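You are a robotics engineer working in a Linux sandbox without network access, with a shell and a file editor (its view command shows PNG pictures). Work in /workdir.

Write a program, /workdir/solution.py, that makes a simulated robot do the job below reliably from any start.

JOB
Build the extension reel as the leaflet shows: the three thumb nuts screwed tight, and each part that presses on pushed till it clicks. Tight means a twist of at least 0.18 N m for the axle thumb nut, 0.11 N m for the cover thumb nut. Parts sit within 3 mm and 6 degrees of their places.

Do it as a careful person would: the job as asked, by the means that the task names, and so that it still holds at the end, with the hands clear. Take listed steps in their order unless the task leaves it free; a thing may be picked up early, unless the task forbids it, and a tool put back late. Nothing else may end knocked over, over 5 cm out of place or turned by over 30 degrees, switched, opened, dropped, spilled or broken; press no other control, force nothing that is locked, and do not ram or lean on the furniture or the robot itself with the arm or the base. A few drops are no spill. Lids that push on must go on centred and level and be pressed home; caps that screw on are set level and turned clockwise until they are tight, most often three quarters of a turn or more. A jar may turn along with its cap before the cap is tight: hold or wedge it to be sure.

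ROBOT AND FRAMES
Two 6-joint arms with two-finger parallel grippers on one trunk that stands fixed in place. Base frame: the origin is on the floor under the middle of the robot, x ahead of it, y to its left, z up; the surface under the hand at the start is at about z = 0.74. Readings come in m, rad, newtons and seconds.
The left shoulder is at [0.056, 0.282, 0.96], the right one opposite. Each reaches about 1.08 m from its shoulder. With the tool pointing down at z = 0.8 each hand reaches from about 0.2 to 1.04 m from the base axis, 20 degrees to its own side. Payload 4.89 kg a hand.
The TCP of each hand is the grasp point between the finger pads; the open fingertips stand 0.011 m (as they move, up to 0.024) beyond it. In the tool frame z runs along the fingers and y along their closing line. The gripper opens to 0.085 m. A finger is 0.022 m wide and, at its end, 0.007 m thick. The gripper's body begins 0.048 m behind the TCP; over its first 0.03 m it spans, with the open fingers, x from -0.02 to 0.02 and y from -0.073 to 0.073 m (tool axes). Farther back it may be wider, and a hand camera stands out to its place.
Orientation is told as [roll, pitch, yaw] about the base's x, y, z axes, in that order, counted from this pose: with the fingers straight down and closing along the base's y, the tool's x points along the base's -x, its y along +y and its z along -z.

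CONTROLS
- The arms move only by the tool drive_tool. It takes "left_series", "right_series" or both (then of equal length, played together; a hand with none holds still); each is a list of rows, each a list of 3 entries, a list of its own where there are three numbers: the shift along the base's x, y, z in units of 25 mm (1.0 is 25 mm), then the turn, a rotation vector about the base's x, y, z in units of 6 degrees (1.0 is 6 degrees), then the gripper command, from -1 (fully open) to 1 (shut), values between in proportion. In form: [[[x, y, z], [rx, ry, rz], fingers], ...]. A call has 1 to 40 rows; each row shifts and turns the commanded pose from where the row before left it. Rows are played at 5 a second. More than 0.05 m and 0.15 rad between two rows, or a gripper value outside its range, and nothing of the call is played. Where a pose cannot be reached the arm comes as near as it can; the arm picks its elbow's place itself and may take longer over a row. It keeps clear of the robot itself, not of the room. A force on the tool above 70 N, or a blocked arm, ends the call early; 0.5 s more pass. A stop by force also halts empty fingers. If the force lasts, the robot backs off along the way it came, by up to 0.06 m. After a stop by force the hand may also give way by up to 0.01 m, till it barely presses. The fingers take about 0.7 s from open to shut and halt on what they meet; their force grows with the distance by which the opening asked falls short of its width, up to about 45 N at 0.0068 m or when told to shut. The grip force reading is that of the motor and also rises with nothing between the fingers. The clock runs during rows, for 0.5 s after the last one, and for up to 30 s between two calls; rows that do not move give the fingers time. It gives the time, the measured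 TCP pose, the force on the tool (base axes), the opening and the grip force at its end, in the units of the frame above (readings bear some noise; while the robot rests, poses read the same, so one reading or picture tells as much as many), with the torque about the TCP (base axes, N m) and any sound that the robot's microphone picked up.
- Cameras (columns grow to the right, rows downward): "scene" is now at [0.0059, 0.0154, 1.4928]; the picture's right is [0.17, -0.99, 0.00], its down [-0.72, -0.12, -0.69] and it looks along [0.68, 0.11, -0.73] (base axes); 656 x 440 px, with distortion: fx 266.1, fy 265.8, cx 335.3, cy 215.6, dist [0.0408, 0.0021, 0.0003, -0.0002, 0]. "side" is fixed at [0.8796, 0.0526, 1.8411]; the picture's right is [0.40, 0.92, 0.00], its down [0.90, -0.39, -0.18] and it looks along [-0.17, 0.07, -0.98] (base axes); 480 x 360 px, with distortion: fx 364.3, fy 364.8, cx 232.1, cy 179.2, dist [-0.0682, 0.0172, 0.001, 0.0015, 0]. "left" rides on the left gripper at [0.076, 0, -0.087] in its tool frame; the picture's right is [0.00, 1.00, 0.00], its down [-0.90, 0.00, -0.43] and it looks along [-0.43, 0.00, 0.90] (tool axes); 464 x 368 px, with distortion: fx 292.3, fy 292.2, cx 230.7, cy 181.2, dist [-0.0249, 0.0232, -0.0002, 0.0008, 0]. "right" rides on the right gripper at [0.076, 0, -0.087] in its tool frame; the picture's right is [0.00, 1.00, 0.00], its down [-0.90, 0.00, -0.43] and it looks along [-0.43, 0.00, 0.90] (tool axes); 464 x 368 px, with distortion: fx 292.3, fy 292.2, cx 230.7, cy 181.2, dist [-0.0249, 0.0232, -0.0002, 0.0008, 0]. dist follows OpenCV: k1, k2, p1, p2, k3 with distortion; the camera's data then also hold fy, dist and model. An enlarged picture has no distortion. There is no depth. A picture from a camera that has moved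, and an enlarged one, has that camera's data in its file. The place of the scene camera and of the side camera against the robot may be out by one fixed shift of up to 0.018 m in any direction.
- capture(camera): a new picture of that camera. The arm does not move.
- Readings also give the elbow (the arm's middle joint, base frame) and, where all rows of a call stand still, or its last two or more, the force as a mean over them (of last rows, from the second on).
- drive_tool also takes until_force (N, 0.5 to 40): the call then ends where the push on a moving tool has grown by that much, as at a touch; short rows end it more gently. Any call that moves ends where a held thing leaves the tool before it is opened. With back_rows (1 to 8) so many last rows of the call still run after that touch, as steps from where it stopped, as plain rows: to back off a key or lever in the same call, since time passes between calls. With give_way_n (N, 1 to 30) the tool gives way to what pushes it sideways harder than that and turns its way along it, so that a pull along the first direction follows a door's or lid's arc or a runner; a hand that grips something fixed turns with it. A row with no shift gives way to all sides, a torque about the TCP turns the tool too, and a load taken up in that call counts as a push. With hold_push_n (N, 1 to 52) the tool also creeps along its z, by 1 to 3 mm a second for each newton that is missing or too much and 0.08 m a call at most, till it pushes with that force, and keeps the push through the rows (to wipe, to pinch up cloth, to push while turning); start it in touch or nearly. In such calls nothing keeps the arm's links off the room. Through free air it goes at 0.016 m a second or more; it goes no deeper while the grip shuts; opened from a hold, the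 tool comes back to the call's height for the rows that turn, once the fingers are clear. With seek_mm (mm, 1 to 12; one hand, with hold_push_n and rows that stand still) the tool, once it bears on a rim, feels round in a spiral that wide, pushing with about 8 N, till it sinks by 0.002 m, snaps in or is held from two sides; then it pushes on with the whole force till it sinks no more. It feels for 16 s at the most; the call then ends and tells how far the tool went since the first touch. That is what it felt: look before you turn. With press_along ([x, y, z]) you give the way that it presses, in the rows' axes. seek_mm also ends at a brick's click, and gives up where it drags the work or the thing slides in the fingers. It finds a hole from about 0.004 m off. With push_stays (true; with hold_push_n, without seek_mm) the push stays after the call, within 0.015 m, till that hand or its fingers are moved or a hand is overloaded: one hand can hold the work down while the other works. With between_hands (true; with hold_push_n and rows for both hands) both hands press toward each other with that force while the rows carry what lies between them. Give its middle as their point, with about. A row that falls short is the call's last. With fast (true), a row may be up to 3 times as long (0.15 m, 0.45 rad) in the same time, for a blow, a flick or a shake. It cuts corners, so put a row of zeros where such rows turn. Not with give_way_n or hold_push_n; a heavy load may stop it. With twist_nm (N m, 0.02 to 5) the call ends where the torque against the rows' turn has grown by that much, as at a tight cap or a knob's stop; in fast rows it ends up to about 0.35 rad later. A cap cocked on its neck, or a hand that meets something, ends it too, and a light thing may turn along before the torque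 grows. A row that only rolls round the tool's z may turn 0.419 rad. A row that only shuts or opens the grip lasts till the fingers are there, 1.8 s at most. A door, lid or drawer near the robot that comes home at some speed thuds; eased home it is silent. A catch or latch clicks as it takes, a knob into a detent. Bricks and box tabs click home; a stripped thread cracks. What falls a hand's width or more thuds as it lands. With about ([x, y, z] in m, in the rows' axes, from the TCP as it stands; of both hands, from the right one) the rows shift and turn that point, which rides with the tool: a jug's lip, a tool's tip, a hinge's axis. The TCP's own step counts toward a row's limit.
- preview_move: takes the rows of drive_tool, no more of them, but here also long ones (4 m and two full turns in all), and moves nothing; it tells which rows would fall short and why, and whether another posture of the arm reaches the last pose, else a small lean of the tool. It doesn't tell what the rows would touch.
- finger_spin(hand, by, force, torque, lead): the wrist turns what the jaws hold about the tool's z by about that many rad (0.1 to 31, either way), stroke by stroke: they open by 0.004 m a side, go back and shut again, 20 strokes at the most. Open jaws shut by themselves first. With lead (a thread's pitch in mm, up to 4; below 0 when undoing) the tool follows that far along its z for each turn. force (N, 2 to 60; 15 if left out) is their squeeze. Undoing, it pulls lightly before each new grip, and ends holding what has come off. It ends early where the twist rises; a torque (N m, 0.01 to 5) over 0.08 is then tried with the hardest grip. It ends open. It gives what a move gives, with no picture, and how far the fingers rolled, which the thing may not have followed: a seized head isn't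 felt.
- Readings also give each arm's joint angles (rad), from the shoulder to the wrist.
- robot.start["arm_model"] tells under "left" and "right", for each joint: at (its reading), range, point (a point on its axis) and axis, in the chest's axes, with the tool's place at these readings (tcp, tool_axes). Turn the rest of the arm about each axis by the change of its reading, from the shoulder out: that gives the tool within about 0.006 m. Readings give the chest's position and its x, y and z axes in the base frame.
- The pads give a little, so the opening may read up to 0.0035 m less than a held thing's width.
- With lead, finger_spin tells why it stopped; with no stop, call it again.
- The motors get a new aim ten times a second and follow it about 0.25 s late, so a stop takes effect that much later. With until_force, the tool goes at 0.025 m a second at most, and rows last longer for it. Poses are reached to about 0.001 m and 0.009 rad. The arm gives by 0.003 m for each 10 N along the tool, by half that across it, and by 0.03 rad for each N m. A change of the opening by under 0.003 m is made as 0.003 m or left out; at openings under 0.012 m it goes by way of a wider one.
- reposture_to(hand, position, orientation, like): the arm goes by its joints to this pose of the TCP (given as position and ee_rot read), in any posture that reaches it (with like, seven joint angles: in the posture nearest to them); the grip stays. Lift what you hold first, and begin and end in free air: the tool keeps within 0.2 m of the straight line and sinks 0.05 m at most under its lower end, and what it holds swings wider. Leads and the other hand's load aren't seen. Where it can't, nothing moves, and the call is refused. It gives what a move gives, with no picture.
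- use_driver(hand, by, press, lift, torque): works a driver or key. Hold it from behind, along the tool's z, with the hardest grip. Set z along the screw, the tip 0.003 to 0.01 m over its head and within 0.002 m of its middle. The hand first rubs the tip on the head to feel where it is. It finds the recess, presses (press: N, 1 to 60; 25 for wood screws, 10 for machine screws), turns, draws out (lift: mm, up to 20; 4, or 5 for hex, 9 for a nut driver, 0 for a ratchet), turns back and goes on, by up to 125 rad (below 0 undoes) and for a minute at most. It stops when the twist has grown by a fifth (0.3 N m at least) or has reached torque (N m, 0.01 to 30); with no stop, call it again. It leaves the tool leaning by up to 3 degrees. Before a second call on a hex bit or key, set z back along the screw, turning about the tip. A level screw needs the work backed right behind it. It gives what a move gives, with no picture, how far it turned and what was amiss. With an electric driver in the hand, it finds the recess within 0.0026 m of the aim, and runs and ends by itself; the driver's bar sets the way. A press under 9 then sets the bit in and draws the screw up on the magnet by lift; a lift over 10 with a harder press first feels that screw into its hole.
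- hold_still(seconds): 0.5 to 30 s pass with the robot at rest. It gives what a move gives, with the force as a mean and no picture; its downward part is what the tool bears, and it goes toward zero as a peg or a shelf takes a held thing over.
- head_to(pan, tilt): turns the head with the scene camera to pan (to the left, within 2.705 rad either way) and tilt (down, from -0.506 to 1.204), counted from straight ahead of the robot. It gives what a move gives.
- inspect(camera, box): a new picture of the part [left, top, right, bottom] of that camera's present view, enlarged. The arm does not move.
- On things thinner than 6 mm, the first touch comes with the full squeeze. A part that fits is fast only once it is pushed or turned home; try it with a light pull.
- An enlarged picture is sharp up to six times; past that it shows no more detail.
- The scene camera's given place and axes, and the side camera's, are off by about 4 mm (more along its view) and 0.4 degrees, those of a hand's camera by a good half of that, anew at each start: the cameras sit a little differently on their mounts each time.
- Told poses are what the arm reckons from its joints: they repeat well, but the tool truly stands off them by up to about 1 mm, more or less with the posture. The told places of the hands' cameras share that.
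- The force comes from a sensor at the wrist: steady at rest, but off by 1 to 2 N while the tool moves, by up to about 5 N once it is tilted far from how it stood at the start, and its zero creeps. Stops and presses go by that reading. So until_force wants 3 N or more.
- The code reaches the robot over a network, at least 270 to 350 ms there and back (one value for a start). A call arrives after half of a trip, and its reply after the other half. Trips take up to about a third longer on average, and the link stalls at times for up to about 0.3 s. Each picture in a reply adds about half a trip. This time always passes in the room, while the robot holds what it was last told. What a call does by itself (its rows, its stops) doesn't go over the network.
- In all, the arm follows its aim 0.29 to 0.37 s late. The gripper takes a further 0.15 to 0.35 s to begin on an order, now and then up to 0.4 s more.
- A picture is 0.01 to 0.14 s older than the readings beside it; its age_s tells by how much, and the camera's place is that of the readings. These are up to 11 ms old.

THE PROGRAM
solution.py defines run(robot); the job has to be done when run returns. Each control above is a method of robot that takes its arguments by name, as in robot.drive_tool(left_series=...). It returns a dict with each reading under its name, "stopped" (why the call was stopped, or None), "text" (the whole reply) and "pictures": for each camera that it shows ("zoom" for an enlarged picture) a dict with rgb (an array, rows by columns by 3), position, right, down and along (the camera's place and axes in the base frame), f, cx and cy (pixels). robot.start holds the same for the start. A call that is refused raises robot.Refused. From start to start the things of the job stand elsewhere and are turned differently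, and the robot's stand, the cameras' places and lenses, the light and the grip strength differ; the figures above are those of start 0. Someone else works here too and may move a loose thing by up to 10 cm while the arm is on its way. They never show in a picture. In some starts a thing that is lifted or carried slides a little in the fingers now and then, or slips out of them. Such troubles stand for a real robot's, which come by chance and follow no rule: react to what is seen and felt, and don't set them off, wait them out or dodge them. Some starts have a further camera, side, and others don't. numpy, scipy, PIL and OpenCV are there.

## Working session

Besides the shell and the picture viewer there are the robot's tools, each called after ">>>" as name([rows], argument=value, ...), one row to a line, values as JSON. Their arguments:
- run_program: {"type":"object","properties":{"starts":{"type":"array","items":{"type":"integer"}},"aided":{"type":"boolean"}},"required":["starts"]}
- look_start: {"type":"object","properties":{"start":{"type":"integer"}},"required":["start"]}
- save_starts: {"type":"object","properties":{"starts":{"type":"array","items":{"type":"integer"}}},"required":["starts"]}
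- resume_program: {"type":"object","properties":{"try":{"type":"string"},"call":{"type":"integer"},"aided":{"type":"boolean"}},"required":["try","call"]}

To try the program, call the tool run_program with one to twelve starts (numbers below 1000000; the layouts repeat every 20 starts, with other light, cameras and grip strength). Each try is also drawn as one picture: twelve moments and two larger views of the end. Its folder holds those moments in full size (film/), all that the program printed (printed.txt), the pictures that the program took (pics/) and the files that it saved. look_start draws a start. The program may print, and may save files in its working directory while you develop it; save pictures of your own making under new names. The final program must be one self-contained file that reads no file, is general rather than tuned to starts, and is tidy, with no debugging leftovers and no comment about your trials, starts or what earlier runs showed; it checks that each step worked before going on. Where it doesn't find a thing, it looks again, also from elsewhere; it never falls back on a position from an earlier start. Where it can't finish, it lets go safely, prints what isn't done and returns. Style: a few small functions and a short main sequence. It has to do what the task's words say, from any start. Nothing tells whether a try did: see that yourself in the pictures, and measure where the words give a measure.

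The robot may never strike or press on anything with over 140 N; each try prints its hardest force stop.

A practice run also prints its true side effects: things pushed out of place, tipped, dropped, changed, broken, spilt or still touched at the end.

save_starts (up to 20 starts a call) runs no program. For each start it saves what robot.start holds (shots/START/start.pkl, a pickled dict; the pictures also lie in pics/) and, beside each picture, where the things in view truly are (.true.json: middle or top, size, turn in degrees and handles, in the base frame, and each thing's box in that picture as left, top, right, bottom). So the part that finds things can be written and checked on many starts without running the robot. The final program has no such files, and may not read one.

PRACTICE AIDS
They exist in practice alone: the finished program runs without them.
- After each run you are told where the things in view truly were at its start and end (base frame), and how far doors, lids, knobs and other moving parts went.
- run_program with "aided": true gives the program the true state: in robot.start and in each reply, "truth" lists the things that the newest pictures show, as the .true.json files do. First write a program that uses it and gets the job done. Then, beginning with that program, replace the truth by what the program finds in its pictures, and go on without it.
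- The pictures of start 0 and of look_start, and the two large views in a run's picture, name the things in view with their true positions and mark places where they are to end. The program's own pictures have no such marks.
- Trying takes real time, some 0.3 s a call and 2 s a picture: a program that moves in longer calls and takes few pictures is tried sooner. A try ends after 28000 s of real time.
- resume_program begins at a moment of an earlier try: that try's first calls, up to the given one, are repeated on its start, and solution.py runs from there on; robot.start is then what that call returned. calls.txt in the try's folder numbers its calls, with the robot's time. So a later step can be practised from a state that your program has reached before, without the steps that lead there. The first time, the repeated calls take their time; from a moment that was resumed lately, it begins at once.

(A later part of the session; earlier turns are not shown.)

```bash
cd /workdir/dev; cat p5_*.py p6_*.py
```

```text
# ---------------------------------------------------------------- the room to move in

CELL, CORNER = 2 * MM, np.array([-0.2, -1.2])
BOARD_THICKNESS = 12 * MM


def fingertip(width):
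    """How far the fingertips stand beyond the TCP at an opening."""
    return np.sqrt(0.05715 ** 2 - (width / 2 - 0.006) ** 2) - 0.033


def gripper_boxes(width):
    """The gripper as boxes in the tool frame: pads, their backs and their links first, then the body and camera."""
    half, tip = width / 2 / MM, fingertip(width) / MM
    fingers = [(22, 7, tip - 38, tip, half + 3.5), (16, 7, tip - 38, tip - 6, half + 10), (28, 32, tip - 58, tip - 38, half + 14)]
    return [*[block(*box, (0, side * y)) for *box, y in fingers for side in (1, -1)],
            block(40, 146, -100, -62), block(40, 40, -100, -48), block(93, 80, -150, -80, (-6.5, 0)),
            block(40, 32, -115, -80, (82, 0))]


def skin(points, gap):
    """Points on the surface of the box that bounds these."""
    axes = [np.linspace(a, b, int(np.ceil((b - a) / gap)) + 1) for a, b in zip(points.min(0), points.max(0))]
    grid = np.stack(np.meshgrid(*axes), -1).reshape(-1, 3)
    return grid[((grid == grid.min(0)) | (grid == grid.max(0))).any(1)]


class Terrain:
    """The heights of all that stands on the table."""

    def __init__(self, places, table):
        self.table = table
        self.heights = np.full((1200, 850), table, np.float32)
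        bodies = [moved(p, solid) for name, p in places.items() for solid in shape_of(name).body]
        for solid in sorted(bodies, key=lambda points: points[:, 2].max()):
            outline = cv2.convexHull(np.round((solid[:, :2] - CORNER) / CELL * 16).astype(np.int32))
            cv2.fillConvexPoly(self.heights, outline, float(solid[:, 2].max()), shift=4)
        self.widened = {0: self.heights}

    def height(self, points, margin=0):
        """The greatest height within a margin (in cells) of each point."""
        if margin not in self.widened:
            self.widened[margin] = cv2.dilate(self.heights, np.ones((2 * margin + 1,) * 2))
        column, row = np.moveaxis(np.round(np.nan_to_num(points[..., :2] - CORNER) / CELL).astype(int), -1, 0)
        return self.widened[margin][row.clip(0, 1199), column.clip(0, 849)]

    def gap(self, poses, points, margin):
        """For each pose, the least height of these points over the terrain."""
        gaps = [np.zeros(0)]
        for first in range(0, len(poses), 500):
            some = poses[first:first + 500]
            placed = points @ some[:, :3, :3].transpose(0, 2, 1) + some[:, None, :3, 3]
            gaps.append((placed[..., 2] - self.height(placed, margin)).min(1))
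        return np.concatenate(gaps)

    def clearance(self, side, hands, width, margin=1):
        """For each hand pose, the gripper's least height over the terrain; -1 where the arm cannot be there."""
        hands = np.reshape(hands, (-1, 4, 4))
        angles, bones = posture(side, hands)
        fits = ~np.isnan(angles).any(1) & (bones[..., 2] - 0.065 > self.height(bones, 42)).all(1)
        boxes, result = gripper_boxes(width), np.full(len(hands), -1.0)
        fingers = np.vstack([skin(box, 6 * MM) for box in boxes[:4]])
        body = np.vstack([skin(box, 18 * MM) for box in boxes[4:]])
        result[fits] = np.minimum(self.gap(hands[fits], fingers, margin), self.gap(hands[fits], body, margin + 4) - 3 * MM)
        return result

    def in_sight(self, eyes, targets):
        rays = targets[..., None, :] + (eyes - targets)[..., None, :] * np.linspace(0.2, 1, 30)[:, None] ** 2
        return (rays[..., 2] > self.height(rays)).all(-1)


class Chart:
    """The colours of the work place seen from above, for telling where a part may lie."""

    def __init__(self, places, terrain, views):
        self.points = moved(places["board"], np.mgrid[-0.2:0.3:CELL, -0.64:0.64:CELL, :1].transpose(3, 1, 2, 0)[0])
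        self.points[..., 2] = terrain.height(self.points)
        self.board = np.abs(self.points[..., 2] - places["board"][2, 3]) < MM
        above, layers = self.points + 6 * MM * Z, []
        for view in views:
            seen = view.shows(above.reshape(-1, 3)).reshape(self.board.shape)
            seen[seen] = terrain.in_sight(view.camera[:3, 3], above[seen])
            layers.append(np.where(seen[..., None], view.tints(view.project(above)), np.nan))
        self.tints = np.array(layers)

    def under(self, places, names, over=0.0):
        """Where one of the named things is uppermost, and higher than a level."""
        heights = Terrain({name: places[name] for name in names if name in places}, 0).height(self.points, 4)
        return heights > np.maximum(over, self.points[..., 2] - MM)

    def contrast(self, places):
        """How much each point of the bare board differs in brightness from the board around it."""
        bare = self.board & ~self.under(places, PARTS) & (np.abs(self.tints[..., 2]) < 0.15)
        light = np.nan_to_num(self.tints[..., 0])
        sums, counts = (gaussian_filter(layers, (0, 8, 8)) for layers in (light * bare, 1.0 * bare))
        return np.where(self.board, 1 - np.exp(-((light - sums / (counts + 1e-6)) / 0.15) ** 2), 1)

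    def spots(self, name, places, hint=None):
        """Yields the spots that look most like the part, leaving out those that known things account for."""
        tint, radius = PARTS[name].tint, shape_of(name).radius
        spread = np.array([{WHITE: 0.25, GREY: 0.35}.get(tint, 0.5), 0.13, 0.13])
        likeness = np.exp(-0.5 * (((self.tints - tint) / spread) ** 2).sum(-1)) * (self.contrast(places) if tint in PALE else 1)
        likeness = np.nansum(likeness, axis=0) / np.isfinite(likeness).sum(0).clip(1)
        likeness *= ~self.under(places, ["leaflet", *kin_of(name), *["shell"] * (tint in (BLACK, GREY))])
        likeness *= ~self.under(places, ["board"], places["board"][2, 3] + 0.04)
        blobs = gaussian_filter(likeness, radius / CELL / 2) - gaussian_filter(likeness, radius / CELL * 1.5)
        if hint is not None:
            blobs *= 1 + np.exp(-((self.points - hint)[..., :2] ** 2).sum(2) / 0.12 ** 2)
        while blobs.max() > 0.04:
            spot = self.points[np.unravel_index(blobs.argmax(), blobs.shape)]
            VAL.append(blobs.max()) # DEV
            blobs[np.linalg.norm(self.points[..., :2] - spot[:2], axis=2) < max(radius, 0.02)] = 0
            yield spot
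VAL = [] # DEV


# ---------------------------------------------------------------- one arm

OPEN = 0.085
REST = np.zeros(6)
DETOUR = np.array([2 * MM, 2 * MM, 3 * MM, 0.02, 0.02, 0.02])


class Trouble(Exception):
    """A step did not work out."""


class Hopeless(Exception):
    """A step is not worth another attempt."""


@functools.cache
def hull_points(name):
    points = shape_of(name).points
    outer, faces = skin(points, 8 * MM), faces_of(points)
    return np.vstack([points[::2], outer[(outer @ faces[:, :3].T + faces[:, 3]).max(1) < 3 * MM]])


class Arm:
    def __init__(self, robot, side):
        self.robot, self.side, self.reading = robot, side, robot.start
        self.opening = OPEN
        self.mount = np.eye(4)      # how the camera sits against where it is told to be
        self.skew = np.zeros(6)     # from the told TCP to the one that goes with the told camera
        self.grey = np.zeros(3)     # the tint that the board has for its camera
        self.load = None            # the name of the part in the fingers
        self.held = np.eye(4)       # and its pose in the tool frame
        self.clicked = False        # whether a click was heard since this was last cleared
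        self.goal = np.eye(4)       # where it last set out for
        self.shunned = []           # the goals that led to a mishap
        self.home = pose([0.45, 0.5, 1.05] if side == "left" else [0.42, -0.33, 1.05], DOWN)
        picture = robot.start["pictures"][side]
        self.lens = picture["f"], np.array([picture["cx"], picture["cy"]]), np.array(picture["rgb"].shape[1::-1])

    def read(self, name):
        return np.array(self.reading[f"{self.side}_{name}"])

    @property
    def hand(self):
        roll, pitch, yaw = self.read("ee_rot")
        return nudged(pose(self.read("position"), turn(Z * yaw) @ turn(Y * pitch) @ turn(X * roll) @ DOWN), self.skew)

    @property
    def width(self):
        return float(self.read("grip_width"))

    @property
    def roll(self):
        """The wrist's angle, counted to the left with the fingers pointing down."""
        return self.read("joint angles")[-1] * MIRROR[self.side][1, 1]

    def play(self, steps, **options):
        """Plays steps (shift and turn in the base frame); returns why they were stopped, if they were."""
        grip = float(np.clip(1 - 2 * self.opening / OPEN, -1, 1))
        rows = [[(step[:3] / 0.025).tolist(), (step[3:] / np.radians(6)).tolist(), grip] for step in steps]
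        for first in range(0, len(rows), 40):
            self.reading = self.robot.drive_tool(**{f"{self.side}_series": rows[first:first + 40]}, **options)
            self.clicked |= any(sound in str(self.reading.get("heard")) for sound in ("snap", "click"))
            if self.reading["stopped"]:
                break
        return self.reading["stopped"]

    def way(self, start, goal, stride):
        """Poses on the straight line from start to goal, turning as the joints would."""
        first, last = posture(self.side, [start, goal])[0]
        swing = np.linalg.norm(difference(goal, start)[3:])
        by_joints = not np.isnan(first + last).any() and np.abs(last - first).max() > 0.3
        if by_joints:
            swing = max(np.linalg.norm(turn_vector(hand_rotation(self.side, first + (last - first) * (t + 0.1))
                                                   @ hand_rotation(self.side, first + (last - first) * t).T))
                        for t in (0, 0.3, 0.6, 0.9)) * 10
        count = int(max(np.linalg.norm(goal[:3, 3] - start[:3, 3]) / stride, swing / 0.135)) + 1
        poses = [nudged(start, difference(goal, start) * k / count) for k in range(1, count)]
        for k, p in enumerate(poses if by_joints else (), 1):
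            p[:3, :3] = hand_rotation(self.side, first + (last - first) * k / count)
        return [*poses, goal]

    def move(self, *goals):
        """Goes straight through the goals."""
        poses = [self.hand]
        for goal in goals:
            poses += [*self.way(poses[-1], goal, 0.03 if self.load else 0.045), goal]
        stopped = self.play([difference(b, a) for a, b in zip(poses, poses[1:])])
        if stopped:
            raise Trouble(f"the {self.side} arm was {stopped}")

    def shift(self, by, stride=0.015, **options):
        """Shifts the hand without turning it; tells whether it was stopped."""
        count = int(np.linalg.norm(by) / stride) + 1
        return bool(self.play([np.r_[by / count, 0, 0, 0]] * count, **options))

    def feel(self, by, force, stride=3 * MM):
        """Shifts the hand slowly; tells whether it met something on the way."""
        return self.shift(by, stride, until_force=force)

    def push(self, force, rows=6, **options):
        """Presses straight down with a force."""
        return self.play([REST] * rows, hold_push_n=force, press_along=[0, 0, -1], **options)

    def settle(self, goal):
        """Takes out what is left of the way to the goal, by a detour since the joints do not follow tiny steps."""
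        for _ in range(3):
            error = difference(goal, self.hand)
            if np.linalg.norm(error[:2]) < 0.45 * MM and np.abs(error[3:]).max() < 0.0055:
                return
            self.move(nudged(goal, DETOUR), goal)

    def room(self, terrain, hands):
        """The clearance that gripper and load have in passing through these poses."""
        hands = np.reshape(hands, (-1, 4, 4))
        gaps = terrain.clearance(self.side, hands, max(self.width, self.opening), 4)
        return np.minimum(gaps, terrain.gap(hands, moved(self.held, hull_points(self.load)), 4)) if self.load else gaps

    def route(self, terrain, start, goal):
        """Stops on a way that passes well over all things and is tight only right above its ends; empty if there is none."""
        ends = np.array([start, goal])
        tight = self.room(terrain, ends) - 4 * MM
        for lift, pull in sorted(itertools.product((0, 0.03, 0.06, 0.1, 0.16), (0, 0.04, 0.1, 0.2)), key=sum):
            level = max(start[2, 3], goal[2, 3]) + lift
            stops = [shifted(p, [-pull, 0, level - p[2, 3]]) for p in ends] if lift or pull else []
            poses = np.array([p for a, b in zip([start, *stops], [*stops, goal]) for p in self.way(a, b, 5 * MM)])
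            apart = poses[:, None] - ends
            aside = np.linalg.norm(apart[..., :2, 3], axis=2) + 0.07 * np.linalg.norm(apart[..., :3, :3], axis=(2, 3))
            needed = np.where(aside < 3 * MM, tight, tight.clip(-0.02) + 1.5 * aside).min(1)
            if (self.room(terrain, poses) >= np.minimum(needed, 0.025 if self.load else 0.017)).all():
                return [*stops, goal]
        return []

    def travel(self, terrain, goal):
        """Goes to the goal, if need be by way of an easy pose."""
        self.goal = goal
        if stops := self.route(terrain, self.hand, goal):
            return self.move(*stops)
        for easy in (pose([0.6, 0.2 * MIRROR[self.side][1, 1], 1.0], DOWN), self.home):
            if (first := self.route(terrain, self.hand, easy)) and (second := self.route(terrain, easy, goal)):
                note('DETOUR') # DEV
                return self.move(*first, *second)
        raise Trouble(f"the {self.side} arm found no free way")

    def fingers(self, opening):
        self.opening = float(np.clip(opening, 0, OPEN))
        self.play([REST])

    def look(self, target, radius):
        """A picture of what lies within the radius of the target."""
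        f, centre, size = self.lens
        seen = moved(inverse(self.hand @ CAMERA @ self.mount), target)
        half = np.minimum(max(f * radius / seen[2], size[1] / 12) * size / size[1], size / 2)
        middle = np.clip(seen[:2] / seen[2] * f + centre, half, size - half)
        box = np.round(np.r_[middle - half, middle + half]).astype(int).tolist()
        view = View(self.robot.inspect(camera=self.side, box=box)["pictures"]["zoom"], self.mount, self.grey)
        self.skew = self.skew + difference(view.told @ inverse(CAMERA), self.hand)
        view.screens = view.fingers = [faces_of(moved(self.hand, box)) for box in gripper_boxes(self.width)[:6]]
        return view

    def vantages(self, terrain, target, aim):
        """Free hand poses that have the target at the aim (tool frame), what each costs, and their lines of sight."""
        away = unit((target - MIRROR[self.side][:3, :3] @ PAN_AXIS) * [1, 1, 0])
        leans = [np.cross(away, Z) * angle for angle in (0, 0.15, 0.3, 0.5, 0.7, -0.25)] + [0.3 * away, -0.3 * away]
        rotations = [turn(lean) @ turn(Z * yaw) @ DOWN for lean in leans for yaw in np.radians(np.arange(0, 360, 22.5))]
        options = np.array([pose(target - rotation @ aim * far, rotation) for far in (1, 1.6) for rotation in rotations])
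        options = options[(self.room(terrain, options) > 0.018) & np.isfinite(posture(self.side, options + pose(5 * MM * away) - pose())[0][:, 0])]
        if not len(options):
            raise Trouble(f"the {self.side} arm cannot look at {np.round(target, 2)}")
        eyes = (options @ CAMERA)[:, :3, 3]
        costs = 2 * ~terrain.in_sight(eyes, target) + 0.04 * posture(self.side, options)[0][:, 5] ** 2
        costs += 8 * np.linalg.norm(options[:, :3, 3] - target, axis=1)
        return options, costs, (eyes - target) / np.linalg.norm(eyes - target, axis=1)[:, None]

    def survey(self, terrain, sights, height, facing=np.zeros(3)):
        """Pictures of each sight (a point and a radius) from two sides, if possible from near the line of facing."""
        self.opening = OPEN
        options, costs, rays = self.vantages(terrain, np.mean([point for point, _ in sights], axis=0), height * Z)
        fingers = options[:, :3, 2]
        costs += 1.5 * np.linalg.norm(fingers + Z, axis=1) - 2 * np.abs(rays @ facing).clip(0, 0.45)
        totals = costs + costs[:, None] + np.linalg.norm(fingers - fingers[:, None], axis=2)
        totals -= 5 * np.linalg.norm(rays - rays[:, None], axis=2).clip(0, 0.95)
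        pair, views = options[list(np.unravel_index(totals.argmin(), totals.shape))], []
        rolls = posture(self.side, [self.hand, *pair])[0][:, 5]
        for vantage in pair[np.argsort(np.abs(rolls[1:] - rolls[0]))]:
            self.travel(terrain, vantage)
            views += [self.look(point, radius) for point, radius in sights]
        return views

    def look_down(self, terrain, target):
        """A wide, steep picture from high above the target."""
        self.opening = OPEN
        options, costs, rays = self.vantages(terrain, target, np.array([-0.046, 0, 0.274]))
        costs += 0.2 * np.abs(posture(self.side, options)[0][:, 5]) - 2.5 * rays[:, 2]
        self.travel(terrain, options[costs.argmin()])
        return self.look(target, 1.0)
```

```bash
cd /workdir/dev; cat p7_*.py p8_*.py
```

```text
# ---------------------------------------------------------------- choosing a grip

SLACK = 8 * MM
LEANS = np.radians(np.arange(-168.75, 181, 11.25))


@dataclass
class Move:
    """A part's way from where it is to a target, in one grip of one arm."""
    cost: float
    arm: Arm
    width: float
    grip: np.ndarray      # the hand in the part's frame
    start: np.ndarray     # the part's pose before
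    target: np.ndarray    # and after


def grips_across(face, leans, floor):
    """Hand poses whose pads close along y on a face (corners in mm), by where their tips are, and how poor a hold each is."""
    (left, low), (right, high) = np.array(face) * MM
    points = np.mgrid[left:right:9j, :1, low:high:16j].reshape(3, -1).T
    tips = np.mgrid[-13.5:14:1.5, :1, max(floor, face[0][1] - 14):face[1][1] + 11:1.5].reshape(3, -1).T * MM
    plenty = max(1, (high - low) * max(right - left, 12 * MM) / (200 * MM ** 2))
    hands, costs = [], []
    for lean in leans:
        axes = turn(Y * lean) @ DOWN
        across, _, ahead = np.moveaxis((points - tips[:, None]) @ axes, -1, 0)
        borne = (np.abs(across) < 10 * MM) & (ahead < -MM) & (ahead > -0.036)
        hold = (borne.mean(1) * plenty).clip(0, 1) ** (0.5 if right > left else 1)
        off_middle = np.abs((across * borne).sum(1) / borne.sum(1).clip(1)) + 0.5 * np.abs(tips[:, 0])
        good = (hold > 0.35) & (off_middle < 12 * MM) & (tips[:, 2] - 11 * MM * abs(np.sin(lean)) > (floor - 0.1) * MM)
        hands += [pose(tip, axes) for tip in tips[good]]
        costs += list((3 * (1 - hold) + 80 * off_middle + 10 * (-ahead.min(1)))[good])
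    return np.array(hands), np.array(costs)


@functools.cache
def grips_on(name):
    """For each way of closing on a part's sides: the width, hand poses in the part's frame, and their costs."""
    part, ways = PARTS[name], []
    leans = [0] if part.tint == ORANGE else LEANS[np.abs(LEANS) < (1.6 if part.floor > 0 else 4)]
    for quarter in range(max(1, 4 // part.alike)):
        breadth, width = np.roll(part.widths, quarter)
        half = np.clip(breadth / 2 - 2, 0, 9)
        if width:
            hands, costs = grips_across(((-half, part.zone[0]), (half, part.zone[1])), leans, part.floor)
            ways.append((width * MM, pose(rotation=turn(Z * quarter * np.pi / 2)) @ hands @ pose(-Z * fingertip(width * MM)), costs))
    return ways


@functools.cache
def end_grips_on(name):
    """The same for closing on a part's foot and top."""
    part, height = PARTS[name], shape_of(name).points[:, 2].max()
    foot, aside = (15 * MM, 24 * MM) if name == HANDLE else (0, 0)
    half = min(filter(None, part.widths)) / 2 - 2
    hands, costs = grips_across(((-half, -half), (half, half)), [0] if part.alike == ROUND else LEANS, -99)
    hands = pose([0, aside, (height + foot) / 2], turn(X * np.pi / 2)) @ hands
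    if name == HANDLE:
        finger = skin(block(22, 0, -38, 0), 3 * MM) @ hands[:, :3, :3].transpose(0, 2, 1) + hands[:, None, :3, 3]
        clear = (np.abs(np.abs(finger[..., :2]) - [0, 45 * MM]).max(2) > 8 * MM).all(1)
        hands, costs = hands[clear], costs[clear]
    return [(height - foot, hands @ pose(-Z * fingertip(height - foot), turn(Z * roll)), costs + 1) for roll in (0, np.pi)]


@functools.cache
def spare_grips_on(name):
    """The same for holds that only serve to move a part or turn it over: by a peg of the handle, or by the widest rim."""
    points = shape_of(name).points / MM
    radii = np.hypot(*points[:, :2].T)
    if name == HANDLE:
        width, frame = 8.9 * MM, pose([0, 45 * MM, 15 * MM], FACES["down"])
        hands, costs = grips_across(((-3, 2), (3, 14)), LEANS[np.abs(LEANS) < 1.2], 0.5)
    elif PARTS[name].alike == ROUND and name != WASHER:
        width, frame, rim = 2 * radii.max() * MM, pose(), points[radii > radii.max() - 0.3, 2]
        hands, costs = grips_across(((0, rim.min()), (0, rim.max())), LEANS, -99)
    else:
        return []
    return [(width, frame @ hands @ pose(-Z * fingertip(width)), costs + 0.5)]


def turned_alike(name, p):
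    """The poses of a part that do not differ from p; of a round part that leans, one has its y level."""
    count = PARTS[name].alike
    first = np.arctan2(p[2, 1], p[2, 0]) if count == ROUND and tilt_of(p) % 172 > 8 else 0
    return np.array([p @ pose(rotation=turn(Z * (first + 2 * np.pi * k / count))) for k in range(count)])


def most_like(name, p, other):
    """Of the poses that do not differ from p, the one that is turned most like the other."""
    return max(turned_alike(name, p), key=lambda q: np.trace(q[:3, :3].T @ other[:3, :3]))


def hand_costs(arm, terrain, hands, width, give=0.0, steepness=1.0, margin=1):
    """How awkward each of these hand poses is; infinite where the fingers would need more than give of room."""
    shape, hands = hands.shape[:-2], hands.reshape(-1, 4, 4)
    tilt = np.arccos((-hands[:, 2, 2]).clip(-1, 1))
    pads = np.vstack(gripper_boxes(width)[:2] + gripper_boxes(width + SLACK)[:2])
    gaps = np.full(len(hands), -1.0)
    some = (tilt < 1.25) & (np.abs(hands[:, 2, 1]) < 0.6)
    gaps[some] = terrain.gap(hands[some], pads, 1)
    some = gaps > 1.5 * MM - give
    gaps[some] = np.minimum(gaps[some], terrain.clearance(arm.side, hands[some], width + SLACK, margin))
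    some = gaps > 1.5 * MM - give
    raised = hands[some] + pose(0.05 * Z) - pose()
    angles, room = posture(arm.side, raised)[0], gaps[some] / MM
    costs = np.full(len(hands), np.inf)
    costs[some] = (steepness * (tilt[some] / 0.8) ** 2 + 6 * hands[some, 2, 1] ** 2
                   + 0.15 * (4 - room).clip(0) + 0.3 * (1.5 - room).clip(0)
                   + 0.05 * angles[:, 5] ** 2 + 3 * (0.6 - angles[:, 2]).clip(0) + 2 * (np.abs(angles[:, 4] - 1.57) - 0.9).clip(0))
    for goal in arm.shunned:
        costs += 2 * np.exp(-(((hands - goal)[:, :3] / [0.8, 0.8, 0.8, 0.12]) ** 2).sum((1, 2)))
    return np.nan_to_num(costs, nan=np.inf, posinf=np.inf).reshape(shape)


def target_costs(arm, terrain, name, targets, grips, width, seating):
    """What it costs to bring the part to each target in each grip."""
    part, hands = PARTS[name], targets @ grips[:, None]
    if not seating:
        return hand_costs(arm, terrain, hands, width, max(0, 1.5 - part.floor) * MM, 0.7)
    costs = hand_costs(arm, terrain, hands, width, (part.entry - 3) * MM, 8, 0)
    costs[grips[:, 2, 2] > -0.8] = np.inf
    if part.finish == "screw":
        costs[(grips[:, 2, 2] > -0.999) | (np.abs(grips[:, 0, 3]) > 0.1 * MM)] = np.inf
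    return costs


def best_move(arms, terrain, name, p, targets, seating, ways):
    """The least awkward way to take the part from pose p to one of the targets, or None."""
    starts, moves = turned_alike(name, p), []
    for arm, (width, grips, costs) in itertools.product(arms, ways):
        picking = hand_costs(arm, terrain, starts @ grips[:, None], width) + costs[:, None]
        usable = np.isfinite(picking).any(1)
        grips, picking = grips[usable], picking[usable]
        if usable.any():
            placing = target_costs(arm, terrain, name, targets, grips, width, seating)
            totals = picking.min(1) + placing.min(1)
            k = totals.argmin()
            moves.append(Move(totals[k], arm, width, grips[k], starts[picking[k].argmin()], targets[placing[k].argmin()]))
    return min((move for move in moves if np.isfinite(move.cost)), key=lambda move: move.cost, default=None)


# ---------------------------------------------------------------- finding things

class Bench:
    """The two arms, and where things were last seen."""

    def __init__(self, robot):
        self.robot = robot
        self.arms = [Arm(robot, "left"), Arm(robot, "right")]
        self.places = {}            # the poses of all things whose place is known
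        self.hints = {}             # where parts were last seen or held before they were missed
        self.fitted = ["shell"]     # what is part of the reel by now
        self.fast = set()           # and has clicked, or has been screwed on
        self.active = None

    def terrain(self, without=None):
        places = {name: p for name, p in self.places.items() if name != without}
        return Terrain(places, self.places["board"][2, 3] - BOARD_THICKNESS)

    def use(self, arm):
        """Gives the work place to this arm (or to none), the other one going home."""
        if self.active not in (None, arm):
            self.active.opening = OPEN
            self.active.travel(self.terrain(), self.active.home)
        self.active = arm

    def arm_for(self, point):
        return self.arms[int(point[1] < self.places["board"][1, 3])]

    def screen(self, views, name, p):
        """Tells the views what stands between them and a part at pose p."""
        probes = moved(p, shape_of(name).points[::3])
        solids = [faces @ inverse(other) for key, other in self.places.items()
                  if key not in (name, "board", "leaflet") for faces in shape_of(key).faces]
        for view in views:
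            view.screens = view.fingers + [faces for faces in solids if crosses(faces, view.camera[:3, 3], probes).any()]

    def find_shell(self):
        """Finds the shell and its board roughly, from the head."""
        station = Shape([], [oblong(300, 800, 0, (5, 0)), ring(92.8, 52.8), ring(88.6, 52.8)])
        height, width = self.robot.start["pictures"]["scene"]["rgb"].shape[:2]
        for pan in (0.0, 0.3, -0.3):
            self.robot.head_to(pan=pan, tilt=0.8)
            box = [width // 5, height // 7, width * 4 // 5, height * 3 // 4]
            views = [View(self.robot.inspect(camera="scene", box=box)["pictures"]["zoom"])]
            tries = [guess(SHAPES["shell"], [np.eye(3)], np.array([x, y, 0.78]), views, 0.04, 0)
                     for x, y in itertools.product(np.arange(0.5, 1, 0.08), np.arange(-0.4, 0.41, 0.08))]
            fits = [refine(station, p, views, freedom((10, 10, 0.1), (0.1, 0.1, 2)), (15, 8)) for p in tries]
            shell = max(fits, key=lambda p: support(station, p, views)[1])
            note('scene', shell[:3, 3], support(station, shell, views)) # DEV
            if support(station, shell, views)[0] > 0.45:
                self.places = {"shell": shell, "board": shell, "leaflet": shell @ pose([0.17, 0.03, -BOARD_THICKNESS])}
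                return
        raise Trouble("the reel's shell is not to be seen")

    def calibrate(self, arm):
        """Finds how the hand's camera sits, from looks at the shell from far and near and a touch on its axle."""
        self.use(arm)
        shape, shell, views = SHAPES["shell"], self.places["shell"], []
        for height, radius, snap in ((0.19, 0.04, 25 * MM), (0.11, 0.025, 3 * MM), (0.05, 0.02, 2 * MM)):
            axle = moved(shell, 0.7 * AXLE_TOP)
            views += arm.survey(self.terrain(), [(axle, radius), (axle, 0.15)], height)
            for view in views:
                view.camera = view.told @ arm.mount
            shell = refine(shape, shell, views[::2], freedom((20, 20, 1), 0.02), (2, 1.2, 0.7), snap, calibrate=True)
            arm.mount = inverse(views[0].told) @ views[0].camera
            note('cal', shell[:3, 3] * 1e3, support(shape, shell, views[::2]), difference(arm.mount, np.eye(4)) * 1e3) # DEV
            if support(shape, shell, views[::2])[0] < 0.5:
                raise Trouble("the axle is not to be seen")
        shell = self.touch_axle(arm, shell)
        for view in views:
            view.camera = view.told @ arm.mount
        shell = refine(shape, shell, views, freedom((5, 5, 0.02), (0.02, 0.02, 2)), (2, 1.4, 1, 0.7, 0.5, 0.3, 0.3), calibrate=True)
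        arm.mount = inverse(views[0].told) @ views[0].camera
        note('calibrated', arm.side, shell[:3, 3] * 1e3, np.degrees(yaw_of(shell)), support(shape, shell, views), difference(arm.mount, np.eye(4)) * 1e3) # DEV
        self.places["shell"] = self.places["board"] = shell

    def touch_axle(self, arm, shell):
        """The shell's pose at the height at which a fingertip feels its axle."""
        arm.opening = 0.0
        stances = [pose(moved(shell, AXLE_TOP) + fingertip(0) * Z, turn(Z * yaw) @ DOWN) @ pose(3.5 * MM * Y) for yaw in (0, 1, -1)]
        stance = next((p for p in stances if np.isfinite(posture(arm.side, shifted(p, 0.03 * Z))[0]).all()), None)
        if stance is not None:
            arm.travel(self.terrain(), shifted(stance, 0.03 * Z))
            arm.shift(-0.022 * Z)
            if arm.feel(-0.016 * Z, 3, 1.2 * MM):
                note('touch', (arm.hand[2, 3] - stance[2, 3]) * 1e3, arm.read('contact_force')) # DEV
                shell = shifted(shell, (arm.hand[2, 3] - stance[2, 3]) * Z)
            arm.shift(0.04 * Z)
        return shell

    def overview(self, arm, offset=0.0):
        """Wide pictures of the arm's half of the table."""
        self.use(arm)
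        terrain, side = self.terrain(), MIRROR[arm.side][1, 1]
        views = [arm.look_down(terrain, moved(self.places["board"], [x + offset, (y - 2 * abs(offset)) * side, 0]))
                 for x, y in ((-0.1, 0.16), (0.1, 0.16), (0.1, 0.44), (-0.1, 0.44))]
        board = moved(self.places["board"], np.mgrid[-0.14:0.14:0.01, -0.39:0.39:0.01, :1].reshape(3, -1).T)
        board = board[terrain.height(board, 5) < board[:, 2] + MM]
        tints = np.vstack([view.tints(view.project(board[view.shows(board)])) for view in views])
        arm.grey += np.median(tints[np.abs(tints[:, 1]) < 0.2], axis=0)
        return views

    def find_room(self, views):
        """Finds the edges of the board, and the leaflet."""
        level, reaches = freedom((10, 10, 0.02), (0.02, 0.02, 2)), (10, 5, 3, 2)
        self.places["board"] = refine(SHAPES["board"], self.places["board"], views, level, reaches)
        shape, leaflet = SHAPES["leaflet"], self.places["leaflet"]
        for across in (0.08, 0.015):
            yaws = [turn(Z * yaw) for yaw in np.radians(np.arange(-6, 7, 1.5))]
            leaflet = guess(shape, yaws, moved(leaflet, shape.middle), views, across, 0)
        leaflet = refine(shape, leaflet, views, level, reaches)
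        if support(shape, leaflet, views)[0] > 0.5:
            self.places["leaflet"] = leaflet

    def find_corner(self, arm, near):
        """Takes a close look at the corner of the board that is near a point."""
        self.use(arm)
        board = self.places["board"]
        signs = np.sign(moved(inverse(board), near))[:2]
        shape = Shape([block(120, 120, -12, -1, -60 * signs)], [oblong(120, 120, 0, -64 * signs)])
        corner = board @ pose([*signs * [0.15, 0.4], 0])
        views = arm.survey(self.terrain(), [(corner[:3, 3], 0.035)], 0.07)
        seen = refine(shape, corner, views, freedom((3, 3, 0.3), (0.01, 0.01, 0.3)), snap=3 * MM)
        note('corner', difference(seen, corner)[:3] * 1e3, support(shape, seen, views)) # DEV
        snap(views[0], [(shape, seen)], 'corner') # DEV
        if support(shape, seen, views)[0] > 0.5:
            self.places["board"] = shifted(board, difference(seen, corner)[:3] * [1, 1, 0])

    def identify(self, spot, names):
        """Looks closely at a spot and notes which of these parts lies there, if any."""
        arm, terrain, radius = self.arm_for(spot), self.terrain(), max(shape_of(name).radius for name in names)
        self.use(arm)
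        low, high = (min(terrain.height(spot, round(reach / CELL)), terrain.table + 0.095) for reach in (0, 0.6 * radius))
        spot, found = np.r_[spot[:2], (low + high) / 2], []
        views = arm.survey(terrain, [(spot + min(radius / 2, 0.02) * Z, max(1.4 * radius + 0.01, 0.04))], 0.07 + 0.7 * radius)
        for name in names:
            shape = shape_of(name)
            middle = spot + min(shape.radius / 2, 0.02) * Z
            self.screen(views, name, pose(middle - shape.middle))
            p = recognise(name, views, middle, 0.01 + 0.4 * shape.radius, 0.012 + (high - low) / 2)
            self.screen(views, name, p)
            (share, score), middle = support(shape, p, views), moved(p, shape.middle)
            note('identify', name, spot, 'tilt', tilt_of(p), (share, score), has_colour(name, p, views), (middle[2] - terrain.height(middle)) * 1e3) # DEV
            if share > least_share(name) and has_colour(name, p, views) and middle[2] > terrain.height(middle) - 0.03:
                found.append((score, name, p))
                if share > 0.72:
                    break
        if found:
            _, name, p = max(found, key=lambda entry: entry[0])
            self.places[name] = p
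            snap(views[0], [(shape_of(name), self.places[name])], name) # DEV

    def find_parts(self, views, names=PARTS):
        """Looks for those of these parts whose places are not known, the big and clear ones first."""
        chart = Chart(self.places, self.terrain(), views)
        for name in sorted(names, key=lambda name: (PARTS[name].tint == GREY, -shape_of(name).radius)):
            hint = self.hints.get(name)
            spots = itertools.chain(itertools.islice(chart.spots(name, self.places, hint), 5), [hint])
            while name not in self.places and (spot := next(spots, None)) is not None:
                others = [other for other in kin_of(name) if other not in self.fitted and shape_of(other) is not shape_of(name)]
                self.identify(spot, [name, *[other for other in others if other not in self.places or len(names) == 1]])

    def take_stock(self, offset):
        """Finds all loose parts anew."""
        views = [view for arm in sorted(self.arms, key=lambda arm: arm is not self.active) for view in self.overview(arm, offset)]
        for name in set(PARTS) - set(self.fitted):
            self.forget(name)
        self.find_parts(views)

    def search(self, name):
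        """Looks for a part where it was missed, then all over, and again from elsewhere."""
        if name in self.hints:
            self.find_parts(self.overview(self.arm_for(self.hints[name])), [name])
        for offset in (0.05, -0.05):
            if name not in self.places:
                self.find_reel(self.active)
                self.take_stock(offset)
        if name not in self.places:
            raise Hopeless(f"the {name} is not to be found")

    def measure(self, arm, name):
        """Takes a close look at a loose part where it was last seen."""
        self.use(arm)
        shape, p = shape_of(name), self.places[name]
        middle = moved(p, shape.middle)
        views = arm.survey(self.terrain(), [(middle, shape.radius + 0.012)], 0.045 + 0.8 * shape.radius, p[:3, 0] * (name == GUIDE))
        self.screen(views, name, p)
        p = pin_down(name, refine(shape, p, views, freedom(3, 3), (1.5,), 4 * MM), views)
        if support(shape, p, views)[0] < 0.65:
            p = max(p, recognise(name, views, middle, 0.012 + 0.2 * shape.radius), key=lambda p: support(shape, p, views)[1])
        note('measure', name, arm.side, difference(p, self.places[name])[:3] * 1e3, 'tilt', tilt_of(p), support(shape, p, views)) # DEV
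        snap(views[0], [(shape, p)], name) # DEV
        if support(shape, p, views)[0] < least_share(name) - 0.04 or not has_colour(name, p, views, 2):
            self.forget(name)
            raise Trouble(f"the {name} is not where it was")
        self.places[name] = p

    def measure_fitted(self, name):
        """Takes a close look at a fitted part and at what it sits on."""
        shape, base = shape_of(name), PARTS[name].base
        for _ in range(2):
            middle = moved(self.places[name], shape.middle)
            sights = [(middle, shape.radius + 0.012), (middle, max(0.07, shape.radius))]
            views = self.active.survey(self.terrain(), sights, 0.045 + 0.8 * shape.radius)
            if self.follow(self.rotor() if base == "reel drum" else base, views):
                break
            self.find_reel(self.active)
        views, p = views[::2], self.places[name]
        self.screen(views, name, p)
        tries = [refine(shape, p, views, freedom((1.5, 1.5, 3), 3), snap=jump) for jump in (0, 4 * MM)]
        p = max(tries, key=lambda p: support(shape, p, views)[1])
        note('fitted', name, difference(p, self.places[name])[:3] * 1e3, 'tilt', tilt_of(p), support(shape, p, views), has_colour(name, p, views, 2.5)) # DEV
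        snap(views[0], [(shape, p)], name) # DEV
        if support(shape, p, views)[0] > (0.38 if has_colour(name, p, views, 2.5) else 0.65):
            self.places[name] = p
        elif name not in self.fast:
            self.forget(name)
            raise Trouble(f"the {name} is not in its place")

    def forget(self, name):
        if name in self.places:
            self.hints[name] = moved(self.places.pop(name), shape_of(name).middle)
        self.fitted = [other for other in self.fitted if other != name]

    def seat(self, name):
        return self.places[PARTS[name].base] @ pose(np.array(PARTS[name].seat) * MM)

    def carry_along(self, name, p):
        """Notes that a fitted part is at pose p; the others shift with it, and those fixed to it turn too."""
        change, axle = p @ inverse(self.places[name]), self.places["shell"][:3, 3]
        shift = pose(moved(change, axle) - axle)
        for other in self.fitted:
            self.places[other] = (change if turns_freely(other) == turns_freely(name) else shift) @ self.places[other]

    def follow(self, name, views):
        """Notes how the reel has shifted, by a fitted part that the pictures show; tells whether they do."""
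        shape, p, level = shape_of(name), self.places[name], freedom((3, 3, 1), (0.01, 0.01, 1.5))
        self.screen(views, name, p)
        p = refine(shape, refine(shape, p, views, level, (1.5,), 3 * MM), views, level)
        note('follow', name, difference(p, self.places[name])[:3] * 1e3, np.degrees(difference(p, self.places[name])[5]), support(shape, p, views)) # DEV
        snap(views[0], [(shape, p)], name) # DEV
        if support(shape, p, views)[0] > 0.5:
            self.carry_along(name, p)
        return support(shape, p, views)[0] > 0.5

    def rotor(self):
        """The part that shows how the drum is turned."""
        return next((name for name in ("drum cover", "reel drum") if name in self.fitted), None)

    def find_again(self, name, shape, views, spans, yaws):
        """Finds a fitted part that may have shifted, searching ever smaller spans, and turned by one of these angles (degrees)."""
        p = self.places[name]
        rotations = [turn(Z * yaw) @ p[:3, :3] for yaw in np.radians(yaws)]
        for across in spans:
            p = guess(shape, rotations, moved(p, shape.middle), views, across, 0)
        p = refine(shape, p, views, freedom((3, 3, 1), (0.01, 0.01, 2)), (3, 2, 1.2, 0.7, 0.4, 0.25))
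        note('find_again', name, difference(p, self.places[name])[:3] * 1e3, np.degrees(difference(p, self.places[name])[5]), support(shape, p, views)) # DEV
        snap(views[0], [(shape, p)], name) # DEV
        if support(shape, p, views)[0] < 0.4:
            raise Trouble(f"the {name} is not to be seen")
        self.carry_along(name, p)

    def find_reel(self, arm):
        """Finds from above how the shell stands, and how the drum is turned in it."""
        self.use(arm)
        views = arm.survey(self.terrain(), [(moved(self.places["shell"], [0.02, 0, 0.03]), 1.0)], 0.19)
        self.find_again("shell", SHAPES["closed shell" if self.rotor() == "drum cover" else "shell"], views, (0.12, 0.05, 0.02, 0.008), np.arange(-40, 41, 2))
        if name := self.rotor():
            views = arm.survey(self.terrain(), [(moved(self.places["shell"], AXLE_TOP), 0.075)], 0.11)
            self.screen(views, name, self.places[name])
            self.find_again(name, shape_of(name), views, (0.006,), np.arange(-180, 180, 2) / PARTS[name].alike)

    def measure_seat(self, arm, name):
        """Takes a close look at where a part is to go."""
        self.use(arm)
        part = PARTS[name]
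        marks = {"carrying handle": [(0, 45), (0, -45)], "drum cover": STUDS}.get(name, [(0, 0)])
        for _ in range(2):
            sights = [(moved(self.seat(name), np.array([*mark, part.entry]) * MM), 0.035 if part.alike == 1 else 0.022) for mark in marks]
            if self.follow(part.base, arm.survey(self.terrain(), sights, 0.02 + 0.035 * len(marks))):
                return
            self.find_reel(arm)
        raise Trouble(f"the place for the {name} is not to be seen")
```

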